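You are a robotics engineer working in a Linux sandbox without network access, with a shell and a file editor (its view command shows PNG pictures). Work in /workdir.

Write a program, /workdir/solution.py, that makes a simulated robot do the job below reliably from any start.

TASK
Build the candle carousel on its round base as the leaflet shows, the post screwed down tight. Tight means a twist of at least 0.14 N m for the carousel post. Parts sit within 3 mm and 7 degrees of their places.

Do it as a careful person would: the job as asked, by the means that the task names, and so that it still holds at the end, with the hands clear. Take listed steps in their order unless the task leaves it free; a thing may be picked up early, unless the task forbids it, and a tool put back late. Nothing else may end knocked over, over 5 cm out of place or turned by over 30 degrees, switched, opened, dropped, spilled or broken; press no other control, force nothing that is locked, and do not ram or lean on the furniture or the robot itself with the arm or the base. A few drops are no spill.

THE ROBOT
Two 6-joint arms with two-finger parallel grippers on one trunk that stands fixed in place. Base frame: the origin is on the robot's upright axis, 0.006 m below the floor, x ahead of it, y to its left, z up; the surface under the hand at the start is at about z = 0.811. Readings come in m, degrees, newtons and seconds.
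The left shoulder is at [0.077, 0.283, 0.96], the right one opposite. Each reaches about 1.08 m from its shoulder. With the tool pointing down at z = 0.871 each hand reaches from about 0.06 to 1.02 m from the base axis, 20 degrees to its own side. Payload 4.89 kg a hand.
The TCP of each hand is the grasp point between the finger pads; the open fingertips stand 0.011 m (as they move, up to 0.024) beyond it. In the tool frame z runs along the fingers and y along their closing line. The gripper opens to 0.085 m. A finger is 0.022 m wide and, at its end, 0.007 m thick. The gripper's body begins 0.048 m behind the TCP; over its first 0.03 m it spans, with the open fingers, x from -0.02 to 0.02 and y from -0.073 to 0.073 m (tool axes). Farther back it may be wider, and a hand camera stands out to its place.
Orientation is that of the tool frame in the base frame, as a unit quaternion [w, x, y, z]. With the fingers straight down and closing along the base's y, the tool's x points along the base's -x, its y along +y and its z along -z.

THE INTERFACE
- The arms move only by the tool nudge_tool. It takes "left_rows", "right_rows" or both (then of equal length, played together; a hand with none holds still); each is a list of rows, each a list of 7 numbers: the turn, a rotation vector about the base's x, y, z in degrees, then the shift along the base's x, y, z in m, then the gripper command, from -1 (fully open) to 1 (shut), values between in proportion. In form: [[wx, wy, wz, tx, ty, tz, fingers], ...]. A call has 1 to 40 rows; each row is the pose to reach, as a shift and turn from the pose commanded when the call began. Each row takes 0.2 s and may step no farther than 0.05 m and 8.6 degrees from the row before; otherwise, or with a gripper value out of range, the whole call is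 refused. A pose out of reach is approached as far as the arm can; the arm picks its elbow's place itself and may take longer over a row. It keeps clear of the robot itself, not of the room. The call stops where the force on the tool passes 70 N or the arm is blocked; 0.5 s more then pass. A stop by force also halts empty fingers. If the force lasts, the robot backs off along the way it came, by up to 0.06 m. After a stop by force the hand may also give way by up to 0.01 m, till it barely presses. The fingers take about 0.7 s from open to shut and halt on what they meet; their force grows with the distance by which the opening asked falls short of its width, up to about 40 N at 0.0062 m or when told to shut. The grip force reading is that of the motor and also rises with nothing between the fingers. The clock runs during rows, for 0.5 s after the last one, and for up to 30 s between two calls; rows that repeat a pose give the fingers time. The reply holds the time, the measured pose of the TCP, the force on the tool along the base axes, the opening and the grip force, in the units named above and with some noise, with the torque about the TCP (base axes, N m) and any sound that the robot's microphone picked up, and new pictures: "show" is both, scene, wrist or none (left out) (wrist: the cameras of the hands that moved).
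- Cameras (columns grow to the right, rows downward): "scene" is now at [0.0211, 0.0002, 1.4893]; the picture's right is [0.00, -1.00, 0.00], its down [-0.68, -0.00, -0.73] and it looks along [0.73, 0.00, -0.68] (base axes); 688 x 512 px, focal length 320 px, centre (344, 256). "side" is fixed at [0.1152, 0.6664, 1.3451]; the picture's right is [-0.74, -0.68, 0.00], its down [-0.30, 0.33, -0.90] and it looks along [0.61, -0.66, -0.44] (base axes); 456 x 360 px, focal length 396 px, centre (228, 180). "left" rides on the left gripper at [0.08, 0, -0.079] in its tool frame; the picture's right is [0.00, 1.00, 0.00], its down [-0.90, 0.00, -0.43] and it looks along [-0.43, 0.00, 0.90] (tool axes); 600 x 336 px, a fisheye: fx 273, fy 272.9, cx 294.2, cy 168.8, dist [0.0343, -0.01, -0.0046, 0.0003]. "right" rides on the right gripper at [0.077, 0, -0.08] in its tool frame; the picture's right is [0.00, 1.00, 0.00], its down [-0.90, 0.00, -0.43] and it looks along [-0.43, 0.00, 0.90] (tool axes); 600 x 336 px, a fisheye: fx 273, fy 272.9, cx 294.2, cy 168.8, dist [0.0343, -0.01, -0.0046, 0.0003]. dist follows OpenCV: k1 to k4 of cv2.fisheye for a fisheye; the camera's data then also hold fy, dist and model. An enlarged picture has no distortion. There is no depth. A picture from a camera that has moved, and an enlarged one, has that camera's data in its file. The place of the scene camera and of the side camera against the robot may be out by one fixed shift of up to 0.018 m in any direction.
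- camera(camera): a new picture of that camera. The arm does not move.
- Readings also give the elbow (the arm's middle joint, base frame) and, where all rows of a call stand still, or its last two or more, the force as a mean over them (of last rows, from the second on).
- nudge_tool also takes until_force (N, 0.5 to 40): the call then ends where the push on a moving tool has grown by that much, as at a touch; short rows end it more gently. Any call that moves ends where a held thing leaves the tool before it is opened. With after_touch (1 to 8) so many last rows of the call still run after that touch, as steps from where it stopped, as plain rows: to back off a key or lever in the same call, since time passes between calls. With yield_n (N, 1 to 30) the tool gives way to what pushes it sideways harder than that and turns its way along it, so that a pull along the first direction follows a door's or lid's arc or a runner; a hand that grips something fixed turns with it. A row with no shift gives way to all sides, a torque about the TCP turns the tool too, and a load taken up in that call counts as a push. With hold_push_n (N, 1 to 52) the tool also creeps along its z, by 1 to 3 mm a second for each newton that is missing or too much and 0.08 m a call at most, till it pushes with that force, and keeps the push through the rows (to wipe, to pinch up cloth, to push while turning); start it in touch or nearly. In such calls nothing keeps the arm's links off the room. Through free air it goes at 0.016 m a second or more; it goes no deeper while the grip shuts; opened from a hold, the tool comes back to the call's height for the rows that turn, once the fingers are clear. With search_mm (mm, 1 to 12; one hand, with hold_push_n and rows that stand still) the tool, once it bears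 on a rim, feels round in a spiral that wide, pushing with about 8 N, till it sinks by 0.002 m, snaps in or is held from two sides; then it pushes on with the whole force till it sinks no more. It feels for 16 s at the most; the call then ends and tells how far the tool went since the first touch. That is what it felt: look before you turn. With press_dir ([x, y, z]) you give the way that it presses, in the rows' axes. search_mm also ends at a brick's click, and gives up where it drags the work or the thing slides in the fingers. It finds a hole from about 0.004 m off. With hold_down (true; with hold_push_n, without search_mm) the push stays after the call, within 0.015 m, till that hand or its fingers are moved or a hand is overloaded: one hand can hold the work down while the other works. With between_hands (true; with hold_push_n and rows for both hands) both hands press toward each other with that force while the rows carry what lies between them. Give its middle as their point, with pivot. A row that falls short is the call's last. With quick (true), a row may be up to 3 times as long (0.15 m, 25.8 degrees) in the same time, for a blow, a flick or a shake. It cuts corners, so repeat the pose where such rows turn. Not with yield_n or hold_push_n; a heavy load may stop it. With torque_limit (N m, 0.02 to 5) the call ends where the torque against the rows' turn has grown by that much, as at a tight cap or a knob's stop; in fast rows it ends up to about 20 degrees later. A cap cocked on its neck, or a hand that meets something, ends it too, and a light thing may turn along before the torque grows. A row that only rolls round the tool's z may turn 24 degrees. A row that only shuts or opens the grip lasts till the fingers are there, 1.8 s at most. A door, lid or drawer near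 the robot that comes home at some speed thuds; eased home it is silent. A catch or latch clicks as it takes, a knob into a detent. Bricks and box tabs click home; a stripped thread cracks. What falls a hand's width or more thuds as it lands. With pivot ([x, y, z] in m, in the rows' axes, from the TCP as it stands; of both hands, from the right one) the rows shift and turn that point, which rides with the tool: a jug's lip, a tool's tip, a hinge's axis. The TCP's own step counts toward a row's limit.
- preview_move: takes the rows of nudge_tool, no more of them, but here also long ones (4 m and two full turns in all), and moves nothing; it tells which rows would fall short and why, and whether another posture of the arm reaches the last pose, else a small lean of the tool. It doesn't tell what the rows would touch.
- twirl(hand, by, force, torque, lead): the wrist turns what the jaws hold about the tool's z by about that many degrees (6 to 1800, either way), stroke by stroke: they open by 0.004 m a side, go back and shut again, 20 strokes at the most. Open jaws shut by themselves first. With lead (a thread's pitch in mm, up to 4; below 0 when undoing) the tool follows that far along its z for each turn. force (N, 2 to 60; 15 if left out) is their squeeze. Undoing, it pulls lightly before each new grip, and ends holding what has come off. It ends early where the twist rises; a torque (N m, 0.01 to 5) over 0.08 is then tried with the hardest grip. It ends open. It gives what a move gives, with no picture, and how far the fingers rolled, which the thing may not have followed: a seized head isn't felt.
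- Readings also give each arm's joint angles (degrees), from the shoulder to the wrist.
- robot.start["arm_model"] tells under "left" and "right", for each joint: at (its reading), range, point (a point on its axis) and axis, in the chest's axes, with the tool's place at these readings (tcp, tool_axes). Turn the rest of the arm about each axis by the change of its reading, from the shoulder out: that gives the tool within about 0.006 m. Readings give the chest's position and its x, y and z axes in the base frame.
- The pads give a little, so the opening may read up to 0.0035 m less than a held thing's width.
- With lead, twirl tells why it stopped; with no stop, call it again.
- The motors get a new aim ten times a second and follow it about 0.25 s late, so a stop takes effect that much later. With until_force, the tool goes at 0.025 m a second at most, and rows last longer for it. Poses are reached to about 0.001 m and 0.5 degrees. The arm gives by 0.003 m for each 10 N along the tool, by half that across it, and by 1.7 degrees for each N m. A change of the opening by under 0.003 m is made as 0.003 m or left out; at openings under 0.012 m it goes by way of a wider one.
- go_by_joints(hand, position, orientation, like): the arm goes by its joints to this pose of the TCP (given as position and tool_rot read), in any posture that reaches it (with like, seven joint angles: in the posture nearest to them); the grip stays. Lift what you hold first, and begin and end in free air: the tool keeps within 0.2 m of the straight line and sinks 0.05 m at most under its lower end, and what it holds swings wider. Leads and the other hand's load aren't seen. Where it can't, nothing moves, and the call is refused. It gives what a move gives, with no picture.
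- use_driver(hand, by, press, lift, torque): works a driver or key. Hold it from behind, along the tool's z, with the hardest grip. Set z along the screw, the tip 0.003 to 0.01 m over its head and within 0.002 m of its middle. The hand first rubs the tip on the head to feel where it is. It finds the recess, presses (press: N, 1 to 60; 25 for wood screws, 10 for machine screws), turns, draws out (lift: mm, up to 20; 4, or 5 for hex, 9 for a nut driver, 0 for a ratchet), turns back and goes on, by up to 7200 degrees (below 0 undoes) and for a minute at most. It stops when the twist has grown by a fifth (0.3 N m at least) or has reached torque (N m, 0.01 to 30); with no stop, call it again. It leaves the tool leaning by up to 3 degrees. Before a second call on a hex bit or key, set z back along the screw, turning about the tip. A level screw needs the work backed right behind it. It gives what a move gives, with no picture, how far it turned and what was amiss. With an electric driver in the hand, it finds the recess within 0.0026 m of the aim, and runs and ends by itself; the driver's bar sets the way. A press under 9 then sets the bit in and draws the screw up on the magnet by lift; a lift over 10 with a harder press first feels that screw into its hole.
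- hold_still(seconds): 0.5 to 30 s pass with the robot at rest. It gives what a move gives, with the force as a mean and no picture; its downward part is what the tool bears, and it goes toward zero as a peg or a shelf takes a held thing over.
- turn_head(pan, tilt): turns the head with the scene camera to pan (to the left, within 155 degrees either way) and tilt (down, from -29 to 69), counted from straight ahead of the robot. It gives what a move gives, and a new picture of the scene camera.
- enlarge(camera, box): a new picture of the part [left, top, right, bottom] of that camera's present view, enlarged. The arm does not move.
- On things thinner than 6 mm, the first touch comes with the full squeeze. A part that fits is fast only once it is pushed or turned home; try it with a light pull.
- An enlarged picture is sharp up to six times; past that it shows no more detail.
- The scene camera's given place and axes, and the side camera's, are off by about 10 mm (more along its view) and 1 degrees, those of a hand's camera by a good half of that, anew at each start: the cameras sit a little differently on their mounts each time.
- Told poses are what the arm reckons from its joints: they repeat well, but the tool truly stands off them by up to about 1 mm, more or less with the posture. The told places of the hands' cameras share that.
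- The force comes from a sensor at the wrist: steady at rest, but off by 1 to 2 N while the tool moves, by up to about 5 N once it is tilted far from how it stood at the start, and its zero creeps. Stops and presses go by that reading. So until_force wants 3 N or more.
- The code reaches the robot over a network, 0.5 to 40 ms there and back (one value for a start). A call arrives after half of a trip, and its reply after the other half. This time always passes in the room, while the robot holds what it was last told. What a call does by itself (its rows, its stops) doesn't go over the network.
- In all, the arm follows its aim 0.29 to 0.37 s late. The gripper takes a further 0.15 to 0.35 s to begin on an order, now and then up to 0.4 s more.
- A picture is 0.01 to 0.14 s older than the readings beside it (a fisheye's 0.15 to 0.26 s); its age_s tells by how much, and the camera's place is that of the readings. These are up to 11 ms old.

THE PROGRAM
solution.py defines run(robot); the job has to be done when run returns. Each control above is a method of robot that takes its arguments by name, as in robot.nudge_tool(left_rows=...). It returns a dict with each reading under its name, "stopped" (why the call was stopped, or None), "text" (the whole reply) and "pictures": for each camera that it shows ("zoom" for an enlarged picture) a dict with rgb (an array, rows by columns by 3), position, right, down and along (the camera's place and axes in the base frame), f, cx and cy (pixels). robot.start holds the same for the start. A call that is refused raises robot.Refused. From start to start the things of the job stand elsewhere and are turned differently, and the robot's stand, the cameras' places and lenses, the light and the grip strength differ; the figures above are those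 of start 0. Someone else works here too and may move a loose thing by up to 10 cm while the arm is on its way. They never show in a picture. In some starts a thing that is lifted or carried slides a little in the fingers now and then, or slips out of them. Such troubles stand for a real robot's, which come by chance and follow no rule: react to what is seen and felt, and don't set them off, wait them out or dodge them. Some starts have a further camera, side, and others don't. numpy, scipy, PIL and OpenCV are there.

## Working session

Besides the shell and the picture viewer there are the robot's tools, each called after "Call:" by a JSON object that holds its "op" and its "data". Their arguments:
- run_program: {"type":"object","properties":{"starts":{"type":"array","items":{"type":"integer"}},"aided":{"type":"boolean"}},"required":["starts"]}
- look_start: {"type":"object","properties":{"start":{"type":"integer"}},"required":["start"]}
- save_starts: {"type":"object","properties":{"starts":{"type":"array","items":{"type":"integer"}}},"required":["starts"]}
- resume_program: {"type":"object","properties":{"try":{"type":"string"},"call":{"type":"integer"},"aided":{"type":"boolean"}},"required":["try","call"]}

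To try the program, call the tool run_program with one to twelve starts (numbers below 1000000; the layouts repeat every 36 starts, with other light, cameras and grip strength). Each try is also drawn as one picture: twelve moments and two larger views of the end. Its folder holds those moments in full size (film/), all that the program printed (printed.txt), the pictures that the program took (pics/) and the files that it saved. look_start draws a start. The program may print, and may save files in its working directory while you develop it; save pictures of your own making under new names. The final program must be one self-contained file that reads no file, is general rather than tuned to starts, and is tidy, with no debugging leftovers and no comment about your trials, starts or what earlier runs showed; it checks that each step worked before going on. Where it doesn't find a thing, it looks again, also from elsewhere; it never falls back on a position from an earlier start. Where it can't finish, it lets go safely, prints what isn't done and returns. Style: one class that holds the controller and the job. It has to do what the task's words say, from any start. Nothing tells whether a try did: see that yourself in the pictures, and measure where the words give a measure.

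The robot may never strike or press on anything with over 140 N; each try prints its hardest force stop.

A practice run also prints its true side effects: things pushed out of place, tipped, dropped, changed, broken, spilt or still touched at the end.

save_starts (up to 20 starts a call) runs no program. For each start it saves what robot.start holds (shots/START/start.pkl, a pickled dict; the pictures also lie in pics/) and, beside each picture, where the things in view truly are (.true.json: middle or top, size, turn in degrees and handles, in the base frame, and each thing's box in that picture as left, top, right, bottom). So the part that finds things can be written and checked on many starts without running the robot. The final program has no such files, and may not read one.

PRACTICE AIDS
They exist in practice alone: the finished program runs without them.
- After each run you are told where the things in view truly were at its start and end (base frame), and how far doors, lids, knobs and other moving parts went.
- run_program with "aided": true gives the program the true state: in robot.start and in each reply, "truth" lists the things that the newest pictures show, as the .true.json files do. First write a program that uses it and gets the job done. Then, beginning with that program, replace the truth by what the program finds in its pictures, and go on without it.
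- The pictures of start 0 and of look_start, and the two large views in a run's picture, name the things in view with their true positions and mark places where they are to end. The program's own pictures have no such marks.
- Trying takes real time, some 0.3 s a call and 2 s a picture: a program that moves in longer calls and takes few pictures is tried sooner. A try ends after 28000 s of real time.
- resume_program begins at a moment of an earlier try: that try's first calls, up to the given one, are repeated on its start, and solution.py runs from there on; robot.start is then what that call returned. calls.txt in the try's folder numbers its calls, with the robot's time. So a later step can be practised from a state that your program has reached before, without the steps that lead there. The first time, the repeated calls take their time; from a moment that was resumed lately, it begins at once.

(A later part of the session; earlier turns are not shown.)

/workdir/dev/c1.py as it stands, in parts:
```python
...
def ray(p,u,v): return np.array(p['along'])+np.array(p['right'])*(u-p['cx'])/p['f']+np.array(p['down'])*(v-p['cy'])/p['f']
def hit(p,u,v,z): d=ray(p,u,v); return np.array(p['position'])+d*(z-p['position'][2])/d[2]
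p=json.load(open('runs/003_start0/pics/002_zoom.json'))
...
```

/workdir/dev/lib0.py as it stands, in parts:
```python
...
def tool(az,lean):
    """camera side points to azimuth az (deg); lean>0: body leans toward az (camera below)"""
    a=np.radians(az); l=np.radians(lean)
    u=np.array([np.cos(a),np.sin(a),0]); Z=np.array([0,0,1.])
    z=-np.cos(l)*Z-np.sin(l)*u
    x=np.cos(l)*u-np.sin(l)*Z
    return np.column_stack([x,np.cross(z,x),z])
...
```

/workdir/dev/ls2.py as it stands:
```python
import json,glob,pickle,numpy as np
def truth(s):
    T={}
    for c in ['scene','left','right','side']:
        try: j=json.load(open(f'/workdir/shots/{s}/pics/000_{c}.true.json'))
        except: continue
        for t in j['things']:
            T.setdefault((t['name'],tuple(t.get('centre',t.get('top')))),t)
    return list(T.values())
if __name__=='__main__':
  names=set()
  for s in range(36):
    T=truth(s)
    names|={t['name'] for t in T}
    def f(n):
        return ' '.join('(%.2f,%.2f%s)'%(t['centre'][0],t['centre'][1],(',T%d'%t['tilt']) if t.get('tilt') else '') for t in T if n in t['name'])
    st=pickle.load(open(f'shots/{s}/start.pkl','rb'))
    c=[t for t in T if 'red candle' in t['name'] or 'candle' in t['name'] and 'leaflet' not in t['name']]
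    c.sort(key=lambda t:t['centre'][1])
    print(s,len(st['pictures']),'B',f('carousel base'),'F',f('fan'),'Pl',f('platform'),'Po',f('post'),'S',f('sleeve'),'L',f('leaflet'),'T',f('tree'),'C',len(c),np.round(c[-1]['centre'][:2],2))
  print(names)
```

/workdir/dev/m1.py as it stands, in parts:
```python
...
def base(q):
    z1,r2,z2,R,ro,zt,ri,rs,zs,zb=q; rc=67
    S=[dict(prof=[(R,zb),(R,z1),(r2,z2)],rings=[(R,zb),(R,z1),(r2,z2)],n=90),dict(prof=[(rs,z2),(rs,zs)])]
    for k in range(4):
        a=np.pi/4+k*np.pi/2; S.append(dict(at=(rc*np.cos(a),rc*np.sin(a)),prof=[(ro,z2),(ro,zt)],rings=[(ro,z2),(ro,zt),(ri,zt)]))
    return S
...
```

View /workdir/dev/b.png

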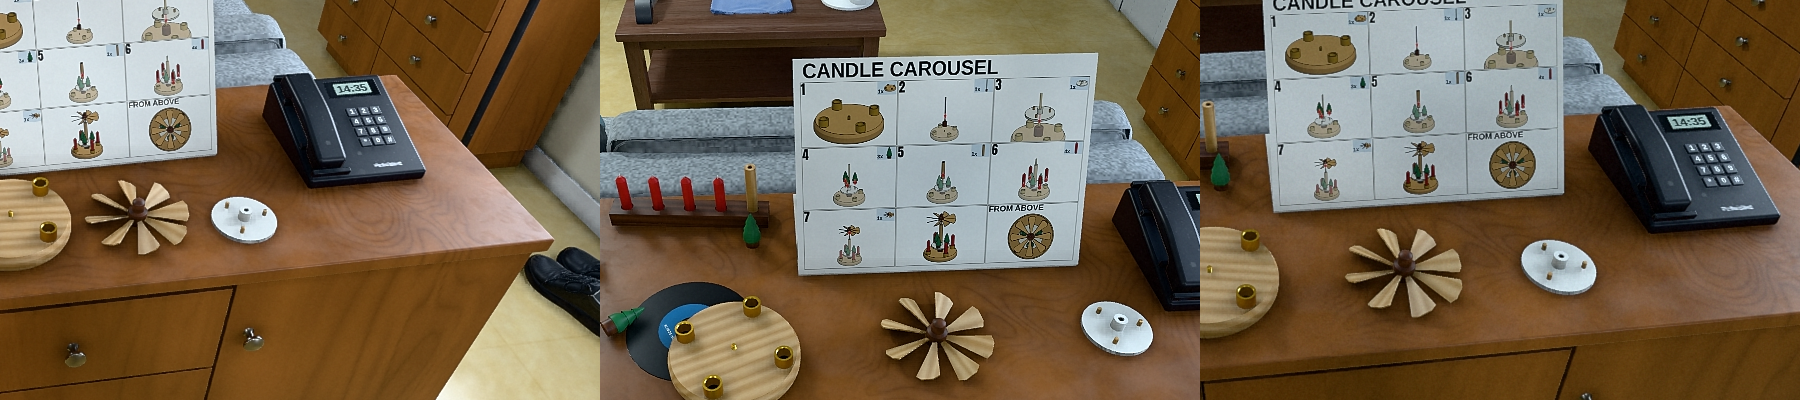

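```bash
mkdir -p /workdir/src; cd /workdir; cat > src/a_geom.py <<'E'
"""Builds the candle carousel in the leaflet's order: post, platform, trees, sleeve, candles, fan wheel.

Things are found and measured by fitting their outlines to enlarged pictures; the cameras are first calibrated
on the carousel's base. Grips and paths are chosen against a model of the arms and of all that was seen. Each part
is lined up over its place by eye, lowered by touch, and looked at again once the hand has left it.

Poses are 4 x 4 matrices in the base frame. Lengths are in metres, except in the shape tables (millimetres).
"""
import functools
import itertools
from types import SimpleNamespace as Record

import cv2
import numpy as np
from scipy.optimize import least_squares
from scipy.spatial.transform import Rotation

MM = 0.001
DEG = np.pi / 180
UP = np.array([0.0, 0.0, 1.0])
HANDS = ('left', 'right')
OTHER = {'left': 'right', 'right': 'left'}
SIDE = {'left': 1, 'right': -1}
FULL_OPENING = 0.085


# ---------------------------------------------------------------------------------------------------- geometry

def length(vector):
    return float(np.linalg.norm(vector))


def unit(vectors):
    return vectors / (np.linalg.norm(vectors, axis=-1, keepdims=True) + 1e-12)


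def wrap(angle, period=2 * np.pi):
    return (angle + period / 2) % period - period / 2


def bearing(vector):
    return np.arctan2(vector[1], vector[0])


def heading(angle):
    return np.array([np.cos(angle), np.sin(angle), 0.0])


def angle_between(a, b):
    return float(np.arccos(np.clip(a @ b, -1, 1)))


def frame(position=(0, 0, 0), turn=(0, 0, 0)):
    pose = np.eye(4)
    pose[:3, :3] = cv2.Rodrigues(np.array(turn, float))[0]
    pose[:3, 3] = position
    return pose


def frame_of_axes(position, axes):
    return frame(position, Rotation.from_matrix(np.transpose(axes)).as_rotvec())


def turn_of(pose):
    return Rotation.from_matrix(pose[:3, :3]).as_rotvec()


def inverse(pose):
    return np.linalg.inv(pose)


def apply(pose, points):
    return np.asarray(points) @ pose[:3, :3].T + pose[:3, 3]


def spin(angle):
    return frame(turn=angle * UP)


def rise(height):
    return frame(height * UP)


def swing(source, target):
    """The shortest turn from one direction to another, as a rotation vector."""
    return unit(np.cross(source, target)) * angle_between(source, target)


def tool_frame(azimuth, lean):
    """A tool pointing down with its camera toward the azimuth, and its back leaning that way by the angle."""
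    return spin(azimuth) @ frame(turn=(0, lean, 0)) @ frame(turn=(np.pi, 0, 0))


def steps(reach, step):
    count = int(round(reach / step))
    return np.arange(-count, count + 1) * step


def lattice(*axes):
    return np.stack(np.meshgrid(*axes, indexing='ij'), -1).reshape(-1, len(axes))


def spread(span, spacing, least=1):
    """Fractions that mark the middles of equal pieces of the span."""
    count = max(least, int(round(span / spacing)))
    return (np.arange(count) + 0.5) / count


# ------------------------------------------------------------------------------------------------------ shapes

def circle(radius, z, count, phase=0.0):
    return np.array([radius * heading(phase + 2 * np.pi * k / count) + z * UP for k in range(count)])


def turned(profile, rims=(), at=(0, 0)):
    """A solid of revolution: its (radius, height) profile from the bottom up, and the circles that show on it."""
    return Record(profile=profile, rims=rims, at=np.array([at[0], at[1], 0.0]))


def make_shape(solids=(), boxes=(), lines=(), plates=(), paint=None, symmetry=0, grain=7, envelope=()):
    """Tables for drawing and for clearance. Boxes are (low, high) corners, plates are flat polygons 2 mm thick,
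    paint gives points that show each colour, and envelope is solids that only stand in for the plates' bulk."""
    cones, flanks, edges, skin = [], [], [], []
    for index, solid in enumerate([*solids, *envelope]):
        for (r0, z0), (r1, z1) in itertools.pairwise(solid.profile):
            slant = np.hypot(r1 - r0, z1 - z0)
            for t in np.linspace(0, 1, 2 + int(slant / grain)):
                radius = r0 + t * (r1 - r0)
                skin.extend(solid.at + circle(radius, z0 + t * (z1 - z0), 4 + int(5 * radius / grain)))
            if z1 > z0:
                slope = (r1 - r0) / (z1 - z0)
                cones.append([*solid.at[:2], r0, z0, z1, slope / MM])
                if index < len(solids):
                    flanks.extend([*solid.at[:2], r0 + t * (r1 - r0), z0 + t * (z1 - z0), slope / MM]
                                  for t in spread(slant, 1.5 if slant < 50 else 2.5))
        for radius, z in solid.rims:
            for point in circle(radius, z, int(2 * np.pi * radius / (1.5 if radius < 30 else 3.5))):
                edges.append([solid.at + point, unit(np.cross(UP, point)), np.zeros(3)])
    for low, high in np.array(boxes, float):
        points = lattice(*(np.linspace(a, b, 2 + int((b - a) / grain)) for a, b in zip(low, high)))
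        skin.extend(points[((points == low) | (points == high)).any(1)])
    strokes = [(a, b, np.zeros(3)) for a, b in np.array(lines, float)]
    for plate in plates:
        face = unit(np.cross(plate[1] - plate[0], plate[2] - plate[1]))
        strokes.extend((a, b, face) for a, b in itertools.pairwise(plate))
    for a, b, face in strokes:
        edges.extend([a + t * (b - a), unit(b - a), face] for t in spread(length(b - a), grain / 2))
    skin = np.array(skin) * MM
    return Record(cones=np.reshape(cones, (-1, 6)) * MM, own_cones=len(cones) - len(envelope),
                  flanks=np.reshape(flanks, (-1, 5)) * MM, edges=np.reshape(edges, (-1, 3, 3)) * MM,
                  boxes=np.reshape(boxes, (-1, 2, 3)) * MM, skin=skin, low=skin.min(0), high=skin.max(0),
                  middle=(skin.min(0) + skin.max(0)) / 2 * (UP if solids else 1), symmetry=symmetry,
                  paint={colour: np.array(points, float) * MM for colour, points in (paint or {}).items()})


def on_axis(*heights):
    return [(0, 0, z) for z in heights]


def fan_blade(angle):
    across = np.cos(24.5 * DEG) * heading(angle + np.pi / 2) + np.sin(24.5 * DEG) * UP
    corners = [(18, -3.1), (69.7, -15.9), (75, -7.8), (75, 7.8), (69.7, 15.9), (18, 3.1)]
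    return np.array([radius * heading(angle) + width * across + 11 * UP for radius, width in corners])


CUPS = circle(67, 24, 4, np.pi / 4)
PEGS = circle(31, 6, 3)
LEAFLET_FACE = [(0, -210, 2), (0, 210, 2), (150, 210, 265), (150, -210, 265), (0, -210, 2)]

SHAPES = {
    'base': make_shape(
        [turned([(82, 0), (84.8, 3.8), (84.8, 16), (80.8, 24), (0, 24)], [(84.8, 3.8), (84.8, 16), (80.8, 24)]),
         turned([(2.8, 24), (2.8, 33)]),
         *(turned([(11.65, 24), (11.65, 40.5)], [(11.65, 24), (11.65, 40.5), (8.35, 40.5)], at) for at in CUPS)],
        paint={'pine': [*circle(30, 24, 4), *circle(68, 24, 4)]}, symmetry=4),
    'post': make_shape(
        [turned([(13.9, 0), (13.9, 26), (10, 30), (2.97, 30), (2.97, 183.8), (1.8, 185)],
                [(13.9, 0), (13.9, 26), (10, 30), (2.97, 183.8), (1.8, 185)])],
        paint={'walnut': on_axis(3, 8, 13), 'brass': on_axis(70, 100, 130, 160)}),
    'platform': make_shape(
        [turned([(45.9, 0), (45.9, 6), (9, 6), (9, 22)], [(45.9, 0), (45.9, 6), (9, 6), (9, 22), (3.35, 21.5)]),
         *(turned([(2.9, 6), (2.9, 15), (1.9, 16)], [(2.9, 6), (2.9, 15)], at) for at in PEGS)],
        paint={'white': [*circle(36, 6, 3, np.pi / 3), *circle(22, 6, 3, np.pi / 3), (0, 0, 8)]}, symmetry=3),
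    'tree': make_shape(
        [turned([(10.85, 0), (10.85, 13.2), (13.4, 13.2), (13.4, 21.2), (8.5, 31.1), (11.45, 31.1), (5.5, 44.1),
                 (8, 44.1), (1.2, 60)], [(10.85, 0), (13.4, 13.2), (11.45, 31.1), (8, 44.1), (1.2, 60)])],
        paint={'green': on_axis(20, 26, 33, 40, 47)}),
    'sleeve': make_shape(
        [turned([(8.45, 0), (8.45, 98)], [(8.45, 0), (8.45, 98), (3.45, 97.5)])],
        paint={'beech': on_axis(32, 45, 58, 71, 84)}),
    'candle': make_shape(
        [turned([(7.9, 0), (7.9, 70), (2.6, 76.3)], [(7.9, 0.5), (7.9, 70), (2.6, 76.3)])],
        paint={'red': on_axis(30, 40, 50, 60, 68)}),
    'fan wheel': make_shape(
        [turned([(13.85, 16), (13.85, 19.2), (8.9, 22), (8.9, 35.3), (3.8, 40)], [(13.85, 19.2), (8.9, 35.3)])],
        plates=[fan_blade(k * np.pi / 4) for k in range(8)],
        envelope=[turned([(0, 0), (76, 0), (76, 18), (14, 18)])],
        paint={'pine': circle(58, 11, 8), 'walnut': on_axis(20, 26, 32)}, symmetry=8),
    'holder': make_shape([turned([(25, 0), (25, 24), (12, 24)])]),
    'leaflet': make_shape(
        boxes=[((x, -210, 1.77 * x), (193, 210, 1.77 * (x + 10))) for x in range(0, 150, 10)],
        lines=list(itertools.pairwise(LEAFLET_FACE)), grain=20,
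        paint={'white': [(x, y, 1.77 * x) for x in (15, 60, 100) for y in (-190, -55, 55, 190)]}),
    'record player': make_shape(
        boxes=[((-25, -5, 0), (330, 200, 90)), ((20, 25, 90), (330, 200, 135))], grain=20,
        lines=[((10, 0, 4), (300, 0, 4)), ((15, 12, 80), (300, 12, 80)), ((10, 15, 80), (10, 120, 80))],
        paint={'cream': [(x, 0, 45) for x in (30, 110, 190, 270)], 'slate': [(40, 26, 80), (130, 26, 80)]}),
    'phone': make_shape(
        boxes=[((-105, -100, 0), (105, 100, 75)), ((-35, -100, 75), (105, 100, 115))], grain=20,
        lines=[((-100, -85, 0), (-100, 85, 0)), ((-90, 95, 0), (90, 95, 0))],
        paint={'slate': [(-85, -70, 20), (-85, 0, 20), (-85, 70, 20), (0, 92, 20), (80, 92, 30), (70, 40, 70)]}),
}

# Each colour's middle and width in log(red / green), log(blue / green) and log(brightness).
COLOURS = {
    'pine': ((0.18, -0.36, 5.25), (0.09, 0.17, 0.45)),
    'beech': ((0.24, -0.52, 5.0), (0.11, 0.25, 0.5)),
    'brass': ((0.38, -1.1, 4.7), (0.25, 0.75, 0.7)),
    'walnut': ((0.5, -0.5, 4.15), (0.25, 0.5, 0.45)),
    'green': ((-0.9, -0.38, 4.6), (0.45, 0.25, 0.8)),
    'red': ((1.6, -0.2, 5.0), (0.5, 0.5, 0.6)),
    'white': ((-0.03, 0.0, 5.3), (0.1, 0.13, 0.45)),
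    'cream': ((0.02, -0.22, 5.1), (0.1, 0.16, 0.5)),
    'slate': ((-0.12, 0.1, 3.7), (0.3, 0.3, 0.8)),
}


def body(kind, pose):
    return Record(kind=kind, shape=SHAPES[kind], pose=pose)


def moved(thing, pose):
    return Record(**{**vars(thing), 'pose': pose})


def middle_of(thing):
    return apply(thing.pose, thing.shape.middle)


def skin_of(things):
    return np.vstack([apply(thing.pose, thing.shape.skin) for thing in things])


def gap_to(thing, points, limit):
    """The distance from the thing to the nearest of the points, up to the limit; negative inside it."""
    shape = thing.shape
    local = (points - thing.pose[:3, 3]) @ thing.pose[:3, :3]
    for axis in range(3):
        local = local[(local[:, axis] > shape.low[axis] - limit) & (local[:, axis] < shape.high[axis] + limit)]
    if not len(local):
        return limit
    x, y, r0, z0, z1, slope = shape.cones.T[:, :, None]
    radius = r0 + slope * (np.clip(local[:, 2], z0, z1) - z0)
    past_cones = np.stack([np.hypot(local[:, 0] - x, local[:, 1] - y) - radius,
                           np.maximum(z0 - local[:, 2], local[:, 2] - z1)], -1)
    past_boxes = np.maximum(shape.boxes[:, :1] - local, local - shape.boxes[:, 1:])
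    return min((np.linalg.norm(np.maximum(past, 0), axis=-1) + np.minimum(past.max(-1), 0)).min(initial=limit)
               for past in (past_cones, past_boxes))


def screened(shape, points, eye, margin):
    """Which points the shape, grown by the margin, hides from the eye. A margin below zero is for its own points."""
    ray = eye - points + 1e-12
    x, y, r0, z0, z1, slope = (shape.cones if margin > 0 else shape.cones[:shape.own_cones]).T[:, :, None]
    bottom, top = (z0 - margin / 3 - points[:, 2]) / ray[:, 2], (z1 + margin / 3 - points[:, 2]) / ray[:, 2]
    first, last = np.maximum(np.minimum(bottom, top), 0), np.minimum(np.maximum(bottom, top), 1)
    dx, dy = points[:, 0] - x, points[:, 1] - y
    radius, growth = r0 + margin + slope * (points[:, 2] - z0), slope * ray[:, 2]
    a = ray[:, 0] ** 2 + ray[:, 1] ** 2 - growth ** 2
    b = dx * ray[:, 0] + dy * ray[:, 1] - radius * growth
    t = np.stack([first, last, np.clip(-b / a, first, last)])
    in_cone = (last > first) & (a * t * t + 2 * b * t + dx * dx + dy * dy < radius ** 2).any(0)
    near, far = (shape.boxes[:, :1] - margin - points) / ray, (shape.boxes[:, 1:] + margin - points) / ray
    in_box = np.minimum(near, far).max(-1, initial=0) < np.maximum(near, far).min(-1, initial=1)
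    return in_cone.any(0) | in_box.any(0)


def in_sight(points, eye, screens):
    seen = np.ones(len(points), bool)
    for screen in screens:
        local = inverse(screen.pose)
        margin = {'link': 12 * MM, 'gripper': 3 * MM, 'fingers': 1.5 * MM}.get(screen.kind, 0.5 * MM)
        seen &= ~screened(screen.shape, apply(local, points), apply(local, eye), margin)
    return seen


def outline(thing, eye, screens=()):
    """Points and tangents, in the thing's own frame, of the edges that the eye sees of it."""
    shape, local_eye = thing.shape, apply(inverse(thing.pose), eye)
    middle, along, face = shape.edges.transpose(1, 0, 2)
    ray = local_eye - middle
    facing = np.sign((face * ray).sum(1) * (np.cross(along, face) * ray).sum(1))
    points, tangents = [middle - facing[:, None] * face], [along]
    x, y, radius, z, slope = shape.flanks.T
    cosine = (radius + slope * (local_eye[2] - z)) / np.hypot(local_eye[0] - x, local_eye[1] - y)
    shows = np.abs(cosine) < 1
    for side in (-1, 1):
        angle = np.arctan2(local_eye[1] - y, local_eye[0] - x) + side * np.arccos(np.clip(cosine, -1, 1))
        points.append(np.c_[x + radius * np.cos(angle), y + radius * np.sin(angle), z][shows])
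        tangents.append(np.c_[slope * np.cos(angle), slope * np.sin(angle), np.ones_like(z)][shows])
    points, tangents = np.vstack(points), unit(np.vstack(tangents))
    seen = ~screened(shape, points, local_eye, -0.15 * MM) if len(shape.cones) else np.ones(len(points), bool)
    seen[seen] = in_sight(apply(thing.pose, points[seen]), eye, screens)
    return points[seen], tangents[seen]


# ---------------------------------------------------------------------------------------------------- the arms

UPPER_ARM, FOREARM, WRIST_OFFSET, WRIST_LINK, TOOL_LENGTH = 0.425, 0.392, 0.134, 0.1, 0.2422


def shoulder_of(hand):
    return np.array([0.06, 0.42 * SIDE[hand], 0.96])


def fingertip(opening):
    """How far the fingertips stand beyond the TCP at this opening."""
    return np.sqrt(0.057 ** 2 - (opening / 2 - 0.0054) ** 2) - 0.0326


@functools.cache
def gripper_shapes(opening_mm):
    """The fingers, and the rest of the gripper with its camera, in the tool frame."""
    pad, tip = opening_mm / 2, fingertip(opening_mm * MM) / MM

    def pair(half_width, inner, outer, back, front):
        return [((-half_width, inner, back), (half_width, outer, front)),
                ((-half_width, -outer, back), (half_width, -inner, front))]

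    fingers = pair(11, pad, pad + 7.5, tip - 38, tip) + pair(7.5, pad, pad + 13.5, tip - 40, tip - 6)
    links = (pair(13.5, pad, pad + 33, tip - 58, tip - 38) + pair(18, pad / 2 + 2, pad / 2 + 54, -50, tip - 56)
             + pair(20, 0, 42, -100, -48) + pair(14, 42, 64 + pad / 5, -96, -48))
    fittings = [((-55, -22, -122), (-28, 22, -83)), ((62, -15, -118), (101, 15, -79)), ((35, -7, -129), (75, 7, -101))]
    return (make_shape(boxes=fingers, grain=12),
            make_shape([turned([(39, -200), (39, -97)])], boxes=links + fittings, grain=20))


@functools.cache
def link_shape(span_mm, radius_mm):
    return make_shape([turned([(0, -55), (radius_mm, -55), (radius_mm, span_mm + 55), (0, span_mm + 55)])], grain=25)


def posture(hand, tool):
    """The arm's joints for a tool pose, elbow up and well within their ranges, or None."""
    shoulder, along = shoulder_of(hand), tool[:3, 2]
    wrist = tool[:3, 3] - TOOL_LENGTH * along
    radius = length((wrist - shoulder)[:2])
    if radius < 0.25:
        return None
    yaw = bearing(wrist - shoulder) + SIDE[hand] * np.arcsin(WRIST_OFFSET / radius)
    ahead, across = heading(yaw), heading(yaw + np.pi / 2)
    roll = np.arctan2(-tool[:3, 0] @ across, tool[:3, 1] @ across)
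    knuckle = wrist - WRIST_LINK * unit((along @ ahead) * UP - along[2] * ahead)
    out, height = (knuckle - shoulder) @ ahead, knuckle[2] - shoulder[2]
    span = np.hypot(out, height)
    if abs(along @ across) > 0.92 or abs(roll) > 168 * DEG or out < 0.12 or not 0.22 < span < 0.808:
        return None
    pitch = np.arctan2(height, out) + np.arccos((span ** 2 + UPPER_ARM ** 2 - FOREARM ** 2) / (2 * span * UPPER_ARM))
    elbow = shoulder + UPPER_ARM * (np.cos(pitch) * ahead + np.sin(pitch) * UP)
    inward = -SIDE[hand] * WRIST_OFFSET * across
    links = [(shoulder + inward, elbow + inward, 60), (elbow, knuckle - inward, 48),
             (knuckle - inward, knuckle, 43), (knuckle, wrist, 43), (wrist, wrist + 0.01 * along, 43)]
    return Record(yaw=yaw, roll=roll, span=span, links=links)


def arm_bodies(joints, tool, opening):
    fingers, gripper = gripper_shapes(round(opening / MM))
    things = [Record(kind='fingers', shape=fingers, pose=tool), Record(kind='gripper', shape=gripper, pose=tool)]
    for a, b, radius in joints.links if joints else ():
        things.append(Record(kind='link', shape=link_shape(round(length(b - a) / MM), radius),
                             pose=frame(a, swing(UP, unit(b - a)))))
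    return things


def between(hand, start, goal, step, turn_step):
    """Tool poses along the straight line to the goal, turning the way round that the last joint allows."""
    def coordinates(tool):
        tilt = swing(UP, -tool[:3, 2])
        azimuth = bearing(frame(turn=-tilt)[:3, :3] @ tool[:3, 0])
        joints = posture(hand, tool)
        near = np.pi + (joints.yaw + joints.roll if joints else bearing(tool[:3, 3] - shoulder_of(hand)))
        return np.r_[tool[:3, 3], tilt, near + wrap(azimuth - near)]

    first, change = coordinates(start), coordinates(goal) - coordinates(start)
    count = int(np.ceil(max(length(change[:3]) / step, length(change[3:]) / turn_step, 1e-3)))
    path = first + np.linspace(0, 1, count + 1)[1:, None] * change
    return [frame(point[:3], point[3:6]) @ tool_frame(point[6], 0) for point in path]


E
cat > src/b_vision.py <<'E'
# ------------------------------------------------------------------------------------------------------ vision

def told_pose(picture):
    return frame_of_axes(picture['position'], [picture['right'], picture['down'], picture['along']])


def make_view(picture, correction):
    """An undistorted picture with the corrected pose of its camera."""
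    rgb = np.asarray(picture['rgb'], np.float32)
    return Record(rgb=rgb, tone=cv2.GaussianBlur(16 * np.sqrt(rgb + 8), (0, 0), 0.9), fields={},
                  pose=told_pose(picture) @ correction, focal=picture['f'], size=np.array(rgb.shape[1::-1]),
                  centre=np.array([picture['cx'], picture['cy']]) - 0.5)


def project(view, points):
    """The points' pixels, and how many pixels a metre makes at each of them."""
    local = (points - view.pose[:3, 3]) @ view.pose[:3, :3]
    scale = view.focal / np.maximum(local[..., 2], 0.01)
    return local[..., :2] * scale[..., None] + view.centre, scale


def in_picture(view, pixels):
    return ((pixels > 2) & (pixels < view.size - 3)).all(-1)


def sample(image, pixels):
    """The image at the pixels; zero outside it."""
    flat = pixels.reshape(-1, 2).astype(np.float32)
    sheet = np.pad(flat, ((0, 1000 - len(flat) % 1000), (0, 0))).reshape(-1, 1000, 2)
    values = cv2.remap(image, sheet, None, cv2.INTER_LINEAR).reshape(-1, image.shape[2])
    return values[:len(flat)].reshape(*pixels.shape[:-1], image.shape[2])


def drawn(view, pose, points, tangents):
    """An outline in the picture: its points in the room, their pixels, normals and scales."""
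    places = apply(pose, points)
    pixels, scale = project(view, places)
    along = unit(project(view, apply(pose, points + 1e-5 * tangents))[0] - pixels)
    return places, pixels, along[:, ::-1] * (1, -1), scale


def edge_field(view, blur):
    """The picture's edges as doubled-angle vectors, whose length hardly depends on contrast."""
    blur = max(0.7, round(2 * blur) / 2)
    if blur not in view.fields:
        gx, gy = (cv2.Sobel(view.tone, -1, *order) / 4 for order in ((1, 0), (0, 1)))
        tensor = np.dstack([(gx * gx - gy * gy).sum(2), 2 * (gx * gy).sum(2), (gx * gx + gy * gy).sum(2)])
        tensor = cv2.GaussianBlur(tensor / (tensor[..., 2:] + 25 ** 2), (0, 0), blur) * np.hypot(1, blur / 1.5)
        view.fields[blur] = (1.3 * tensor[..., :2] / (tensor[..., 2:] + 0.3)).astype(np.float32)
    return view.fields[blur]


def edge_match(view, thing, shifts, step, edges):
    """For each shift of the thing, the summed agreement of its outline with the picture; and the points' number."""
    places, _, normals, scale = drawn(view, thing.pose, *edges)
    if not len(places):
        return np.zeros(len(shifts)), 0
    few = slice(None, None, 1 + len(places) // 160)
    x, y = normals[few].T
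    found = sample(edge_field(view, 0.5 * step * scale.mean()), project(view, places[few] + shifts[:, None])[0])
    return (found[..., 0] * (x * x - y * y) + found[..., 1] * 2 * x * y).mean(1) * len(places), len(places)


def colour_match(view, thing, shifts, screens=()):
    """For each shift of the thing, how well each of its painted points in sight shows its colour (0 to 1)."""
    matches = []
    for colour, points in thing.shape.paint.items():
        points = apply(thing.pose, points)
        points = points[in_sight(points, view.pose[:3, 3], screens)]
        pixels = project(view, points + shifts[:, None])[0]
        red, green, blue = np.moveaxis(np.log(sample(view.rgb, pixels) + 10), -1, 0)
        middle, width = COLOURS[colour]
        off = (np.stack([red - green, blue - green, np.maximum(np.maximum(red, green), blue)], -1) - middle) / width
        matches.append(in_picture(view, pixels) / (1 + ((off ** 2).sum(-1) / 2) ** 2))
    return np.hstack(matches)


def detect(views, kind, attitudes, spots, step, screens=()):
    """Likely poses of a thing, best first. Each attitude is tried with the thing's middle over each spot."""
    found = []
    for view in views:
        visible = spots[in_picture(view, project(view, spots)[0])]
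        middle = Record(shape=Record(paint={c: np.zeros((1, 3)) for c in SHAPES[kind].paint}), pose=None)
        hopeful = {}
        for attitude in attitudes:
            thing = body(kind, attitude)
            thing.pose = frame(-middle_of(thing) * (1, 1, 0)) @ attitude
            level = round(middle_of(thing)[2], 3)
            if level not in hopeful:
                shows = colour_match(view, moved(middle, rise(level)), visible).max(1)
                hopeful[level] = visible[shows > 0.15] if len(thing.shape.cones) else visible
            colour = colour_match(view, thing, hopeful[level]).mean(1)
            shifts, colour = hopeful[level][colour > 0.45], colour[colour > 0.45]
            tiles = np.floor(shifts[:, 0] / 0.12) * 100 + np.floor(shifts[:, 1] / 0.12)
            for tile in np.unique(tiles):
                here, tint = shifts[tiles == tile], colour[tiles == tile]
                guess = moved(thing, frame(here.mean(0)) @ thing.pose)
                match, count = edge_match(view, guess, here - here.mean(0), step, outline(guess, view.pose[:3, 3]))
                score = match / max(count, 1) * tint
                while score.max() > 0.15:
                    best = here[score.argmax()]
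                    found.append(Record(**vars(body(kind, frame(best) @ thing.pose)), score=score.max()))
                    score[np.linalg.norm(here - best, axis=1) < 0.02] = 0
    distinct = []
    for thing in sorted(found, key=lambda thing: -thing.score):
        eye, places = views[0].pose[:3, 3], np.vstack([apply(thing.pose, p) for p in thing.shape.paint.values()])
        if len(distinct) < 8 and in_sight(places, eye, [*distinct, *screens]).mean() > 0.55:
            distinct.append(thing)
    return distinct


def scan(views, things, poses, shifts, step, screens=()):
    """Moves things that are joined together to where they match best: the first takes one of the poses, shifted."""
    def moved_along(pose):
        return [moved(thing, pose @ inverse(things[0].pose) @ thing.pose) for thing in things]

    best, best_pose = -np.inf, None
    for pose in poses:
        group, total, count = moved_along(pose), np.zeros(len(shifts)), 30
        for view, thing in itertools.product(views, group):
            points, tangents = outline(thing, view.pose[:3, 3], [*screens, *(t for t in group if t is not thing)])
            shown = in_picture(view, project(view, apply(thing.pose, points))[0])
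            match, number = edge_match(view, thing, shifts, step, (points[shown], tangents[shown]))
            total, count = total + match, count + number
        if total.max() / count > best:
            best, best_pose = total.max() / count, frame(shifts[total.argmax()]) @ pose
    for thing, result in zip(things, moved_along(best_pose)):
        thing.pose = result.pose


def nearest_edges(view, pixels, normals, reach):
    """How far along each normal the likeliest edge lies, in pixels, and whether there is one."""
    offsets = np.arange(-int(reach) - 3, int(reach) + 4)
    line = pixels[:, None] + normals[:, None] * offsets[:, None]
    aside = normals[:, None, ::-1] * (1.5, -1.5)
    left, middle, right = (sample(view.tone, np.clip(line + k * aside, 0, view.size - 1)) for k in (-1, 0, 1))
    tone = (left + middle + right) / 3
    slope = np.linalg.norm(tone[:, 2:] - tone[:, :-2], axis=2)
    before, here, after = slope[:, :-2], slope[:, 1:-1], slope[:, 2:]
    peaks = (here >= before) & (here > after) & (here > 6) & (np.linalg.norm(right - left, axis=2)[:, 2:-2] < here)
    merit = peaks * here / (here + 25) * np.exp(-0.5 * (offsets[2:-2] / reach) ** 2)
    pick = np.arange(len(pixels)), merit.argmax(1)
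    vertex = 0.5 * (before - after)[pick] / np.minimum((before - 2 * here + after)[pick], -1e-6)
    return offsets[2:-2][pick[1]] + np.clip(vertex, -1, 1), peaks.any(1)


def freedom(across, along, tilt, turn=0.0):
    """How far a thing may be from its guessed pose, in its own axes: millimetres and degrees."""
    return np.array([across * MM, across * MM, along * MM, tilt * DEG, tilt * DEG, turn * DEG]) + 1e-6


def fit(views, groups, screens=(), reach=2 * MM, slack=0.0):
    """Refines poses on the edges in all views at once. A group is (things that move as one, their freedom); each
    camera may be off by the slack. Gives for each group the share of its outline that lies on an edge."""
    things = [thing for members, _ in groups for thing in members]
    sigma = np.concatenate([free for _, free in groups] + [np.full(3 * len(views), slack + 1e-6)])
    total = np.zeros(len(sigma))
    for stage, window in enumerate(np.r_[np.geomspace(reach, 0.5 * MM, 6), 0.4 * MM]):
        if stage % 3 == 0:
            traces = [(v, g, thing, outline(thing, view.pose[:3, 3], [*screens, *(t for t in things if t is not thing)]))
                      for v, view in enumerate(views) for g, (members, _) in enumerate(groups) for thing in members]
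        rows, misses, noises = [np.zeros((0, len(sigma)))], [[]], [[]]
        hits, counts = np.zeros(len(groups)), np.zeros(len(groups))
        for v, g, thing, edges in traces:
            view, camera = views[v], slice(6 * len(groups) + 3 * v, 6 * len(groups) + 3 * v + 3)
            trace = drawn(view, frame(total[camera]) @ thing.pose, *edges)
            places, pixels, normals, scale = (values[in_picture(view, trace[1])] for values in trace)
            if not len(places):
                continue
            pixel_reach = max(window * scale.mean(), 1.5)
            offsets, found = nearest_edges(view, pixels, normals, pixel_reach)
            pull = np.c_[normals, -(normals * (pixels - view.centre)).sum(1) / view.focal] @ view.pose[:3, :3].T
            lead = groups[g][0][0]
            row = np.zeros((len(places), len(sigma)))
            row[:, 6 * g:6 * g + 3] = pull @ lead.pose[:3, :3]
            row[:, 6 * g + 3:6 * g + 6] = np.cross(places - middle_of(lead), pull) @ lead.pose[:3, :3]
            row[:, camera] = pull
            rows.append(row[found])
            misses.append((offsets / scale)[found])
            noises.append((pixel_reach / scale)[found] / 3)
            hits[g] += (found & (np.abs(offsets) < max(0.3 * MM * scale.mean(), 1.0))).sum()
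            counts[g] += len(places)
        rows, misses, noises = np.vstack(rows), np.concatenate(misses), np.concatenate(noises)
        change = np.zeros(len(sigma))
        for _ in range(4):
            weight = 0.3 / (noises ** 2 + (misses - rows @ change) ** 2)
            change = np.linalg.solve(rows.T @ (rows * weight[:, None]) + np.diag(sigma ** -2),
                                     rows.T @ (weight * misses) - total / sigma ** 2)
        total += change
        for (members, _), step in zip(groups, change[:6 * len(groups)].reshape(-1, 6)):
            pivot = members[0].pose @ frame(members[0].shape.middle)
            for thing in members:
                thing.pose = pivot @ frame(step[:3], step[3:]) @ inverse(pivot) @ thing.pose
    return hits / (counts + 10)


def shows_colour(views, thing, screens=()):
    """How well the thing's colours show where it is thought to be; 0.5 if that is out of sight."""
    matches = np.hstack([colour_match(view, thing, np.zeros((1, 3)), screens)[0] for view in views])
    return (matches.sum() + 0.25) / (np.count_nonzero(matches) + 0.5)


def hand_eye(cameras, sightings):
    """The correction of a hand camera under which its sightings of one fixed thing agree.
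    Gives the correction, the thing's pose and the largest disagreement that is left."""
    def unpack(x):
        return frame(x[:3], x[3:6]), sightings[0] @ frame(x[6:9], x[9:])

    def errors(x):
        correction, pose = unpack(x)
        offsets = [inverse(pose) @ camera @ correction @ inverse(camera) @ seen
                   for camera, seen in zip(cameras, sightings)]
        return np.concatenate([np.r_[offset[:3, 3], 0.12 * turn_of(offset)] for offset in offsets] + [0.01 * x[:6]])

    result = least_squares(errors, np.zeros(12), x_scale=MM, gtol=1e-14)
    return *unpack(result.x), np.abs(result.fun).max()


E
cat > dev/t1.py <<'E'
import sys,glob,pickle,time; sys.path.insert(0,'/workdir/dev')
exec(open('/workdir/src/a_geom.py').read()+open('/workdir/src/b_vision.py').read())
from ls2 import truth
def overlay(view,things,screens=(),im=None):
    im=view.rgb.astype(np.uint8).copy() if im is None else im
    for t in things:
        for q in drawn(view,t.pose,*outline(t,view.pose[:3,3],screens))[1]: cv2.circle(im,tuple(np.int32(np.round(np.clip(q,-99,2000)*8))),5,(0,255,255),-1,cv2.LINE_AA,3)
    return im
names={'base':'carousel base','fan wheel':'carousel fan wheel','platform':'carousel platform','post':'carousel post','sleeve':'carousel sleeve','candle':'short red candle','tree':'toy fir tree','leaflet':'candle carousel leaflet','phone':'handset','record player':'tonearm'}
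ims=[]
for d in sorted(glob.glob('/workdir/runs/007*')):
    L=pickle.load(open(d+'/log.pkl','rb')); T=truth(int(d.split('start')[1]))
    views=[make_view(e['pic'],np.eye(4)) for e in L[1:]]; got=[]; line=d[-7:]
    for kind,n,step in(('base',1,4),('leaflet',1,8),('record player',1,8),('phone',1,8),('fan wheel',1,3),('platform',1,3),('tree',3,2),('candle',4,2),('sleeve',1,2),('post',1,2)):
        t0=time.time(); step*=MM
        spots=lattice(np.arange(0.38,1.05,step),np.arange(-0.7,0.85,step),[0.811]); sh=SHAPES[kind]
        if sh.symmetry: att=[spin(a) for a in np.arange(0,2*np.pi/sh.symmetry,1.5*step/sh.high[0])]
        elif len(sh.boxes): att=[spin(a) for a in steps(30*DEG,3*DEG)]
        else: att=[rise(6*MM*(kind in('candle','sleeve')))]
        if kind=='tree': att+=[spin(a)@frame((0,0,h),(0,t*DEG,0)) for a in np.arange(0,360,15)*DEG for t,h in((102,.0175),(75,.0105))]
        F=detect(views,kind,att,spots,step,[g for g in got if len(g.shape.cones) or g.kind=='leaflet']); got+=F[:n]
        tr=[t['centre'] for t in T if t['name']==names[kind]] or [[0,0,0]]
        line+=f' |{kind[:4]} {time.time()-t0:.1f}s '+' '.join(f"{f.score:.2f}/{min(length((middle_of(f)-c)[:2]) for c in tr)*1000:.0f}" for f in F[:n+1])
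    print(line)
    ims+=[overlay(v,got) for v in views]
cv2.imwrite('/workdir/dev/a.png',np.vstack([np.hstack(ims[i:i+2]) for i in(0,2)])[:,:,::-1])
E
python3 dev/t1.py
```

```text
start13 |base 1.0s 0.58/24 |leaf 1.7s 0.45/845 0.25/838 |reco 0.6s 0.67/54 0.37/26 |phon 0.6s 0.63/900 0.52/875 |fan  1.3s 0.59/27 |plat 8.7s 0.64/29 0.19/608 |tree 0.6s 0.50/25 0.47/25 0.41/24 0.20/21 |cand 0.1s 0.47/30 0.47/31 0.45/32 0.41/29 0.24/15 |slee 0.3s 0.34/49 0.30/37 |post 0.7s 0.63/28 0.43/15
start14 |base 0.7s 0.60/2 |leaf 1.5s 0.82/6 0.33/22 |reco 0.5s 0.65/911 0.49/889 |phon 0.7s 0.59/940 0.53/1004 |fan  1.0s 0.56/3 |plat 6.2s 0.60/3 |tree 0.4s 0.44/2 0.27/27 0.24/6 0.23/1 |cand 0.1s 0.46/2 0.44/2 0.42/4 0.39/3 0.25/23 |slee 0.2s 0.34/23 0.31/3 |post 0.5s 0.65/3 0.53/7
start16 |base 0.8s 0.54/32 |leaf 1.2s 0.38/1020 0.27/993 |reco 0.6s 0.67/1053 0.36/1047 |phon 0.5s 0.58/1102 0.52/1087 |fan  1.5s 0.55/30 |plat 4.2s 0.61/29 0.15/866 |tree 0.6s 0.56/41 0.54/39 0.49/32 0.30/25 |cand 0.1s 0.44/47 0.43/47 0.41/48 0.41/47 0.25/33 |slee 0.2s 0.46/50 0.23/30 |post 0.8s 0.69/42 0.47/22
start19 |base 0.7s 0.55/7 |leaf 1.4s 0.82/6 0.43/10 |reco 0.5s 0.76/979 0.42/956 |phon 0.7s 0.61/895 0.56/1024 |fan  1.0s 0.64/6 |plat 6.2s 0.58/3 |tree 0.5s 0.55/6 0.53/7 0.34/16 0.33/5 |cand 0.1s 0.46/7 0.45/7 0.43/7 0.42/7 0.23/26 |slee 0.3s 0.42/22 0.42/5 |post 0.5s 0.67/8 0.47/39
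_start2 |base 0.8s 0.44/36 |leaf 1.8s 0.84/36 0.36/26 |reco 0.7s 0.72/1010 0.55/989 |phon 0.7s 0.63/885 0.56/1063 |fan  1.2s 0.60/29 |plat 7.3s 0.59/28 0.16/840 |tree 0.5s 0.52/39 0.51/39 0.47/39 0.33/34 |cand 0.1s 0.44/40 0.43/41 0.43/42 0.42/44 0.25/31 |slee 0.3s 0.34/39 0.23/32 |post 0.8s 0.60/41 0.41/35
_start3 |base 0.8s 0.59/16 |leaf 1.4s 0.62/25 0.49/39 |reco 0.7s 0.71/64 0.39/132 |phon 0.9s 0.58/859 0.49/929 |fan  0.9s 0.53/21 |plat 7.0s 0.61/24 0.16/1339 |tree 0.7s 0.51/23 0.47/26 0.22/14 0.19/21 |cand 0.1s 0.45/25 0.44/27 0.39/29 0.38/26 0.18/44 |slee 0.3s 0.31/14 0.24/27 |post 0.4s 0.57/23 0.44/53
start33 |base 0.8s 0.63/18 0.16/523 |leaf 1.6s 0.46/26 0.25/95 |reco 0.6s 0.55/910 0.28/920 |phon 0.5s 0.58/886 0.26/1134 |fan  1.0s 0.56/19 |plat 7.9s 0.59/18 0.17/851 |tree 0.6s 0.52/24 0.52/26 0.33/29 0.30/22 |cand 0.1s 0.45/26 0.44/25 0.42/25 0.40/26 0.35/28 |slee 0.2s 0.32/29 0.28/24 |post 0.5s 0.62/28 0.35/34
_start6 |base 0.6s 0.51/10 |leaf 1.1s 0.86/934 0.42/910 |reco 0.4s 0.71/72 0.42/71 |phon 0.7s 0.55/1057 0.55/980 |fan  1.0s 0.58/15 |plat 4.3s 0.62/18 |tree 0.5s 0.54/13 0.52/15 0.42/10 0.26/26 |cand 0.1s 0.43/10 0.42/12 0.42/13 0.39/13 0.24/29 |slee 0.2s 0.40/12 0.17/27 |post 0.6s 0.67/9 0.47/38
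```

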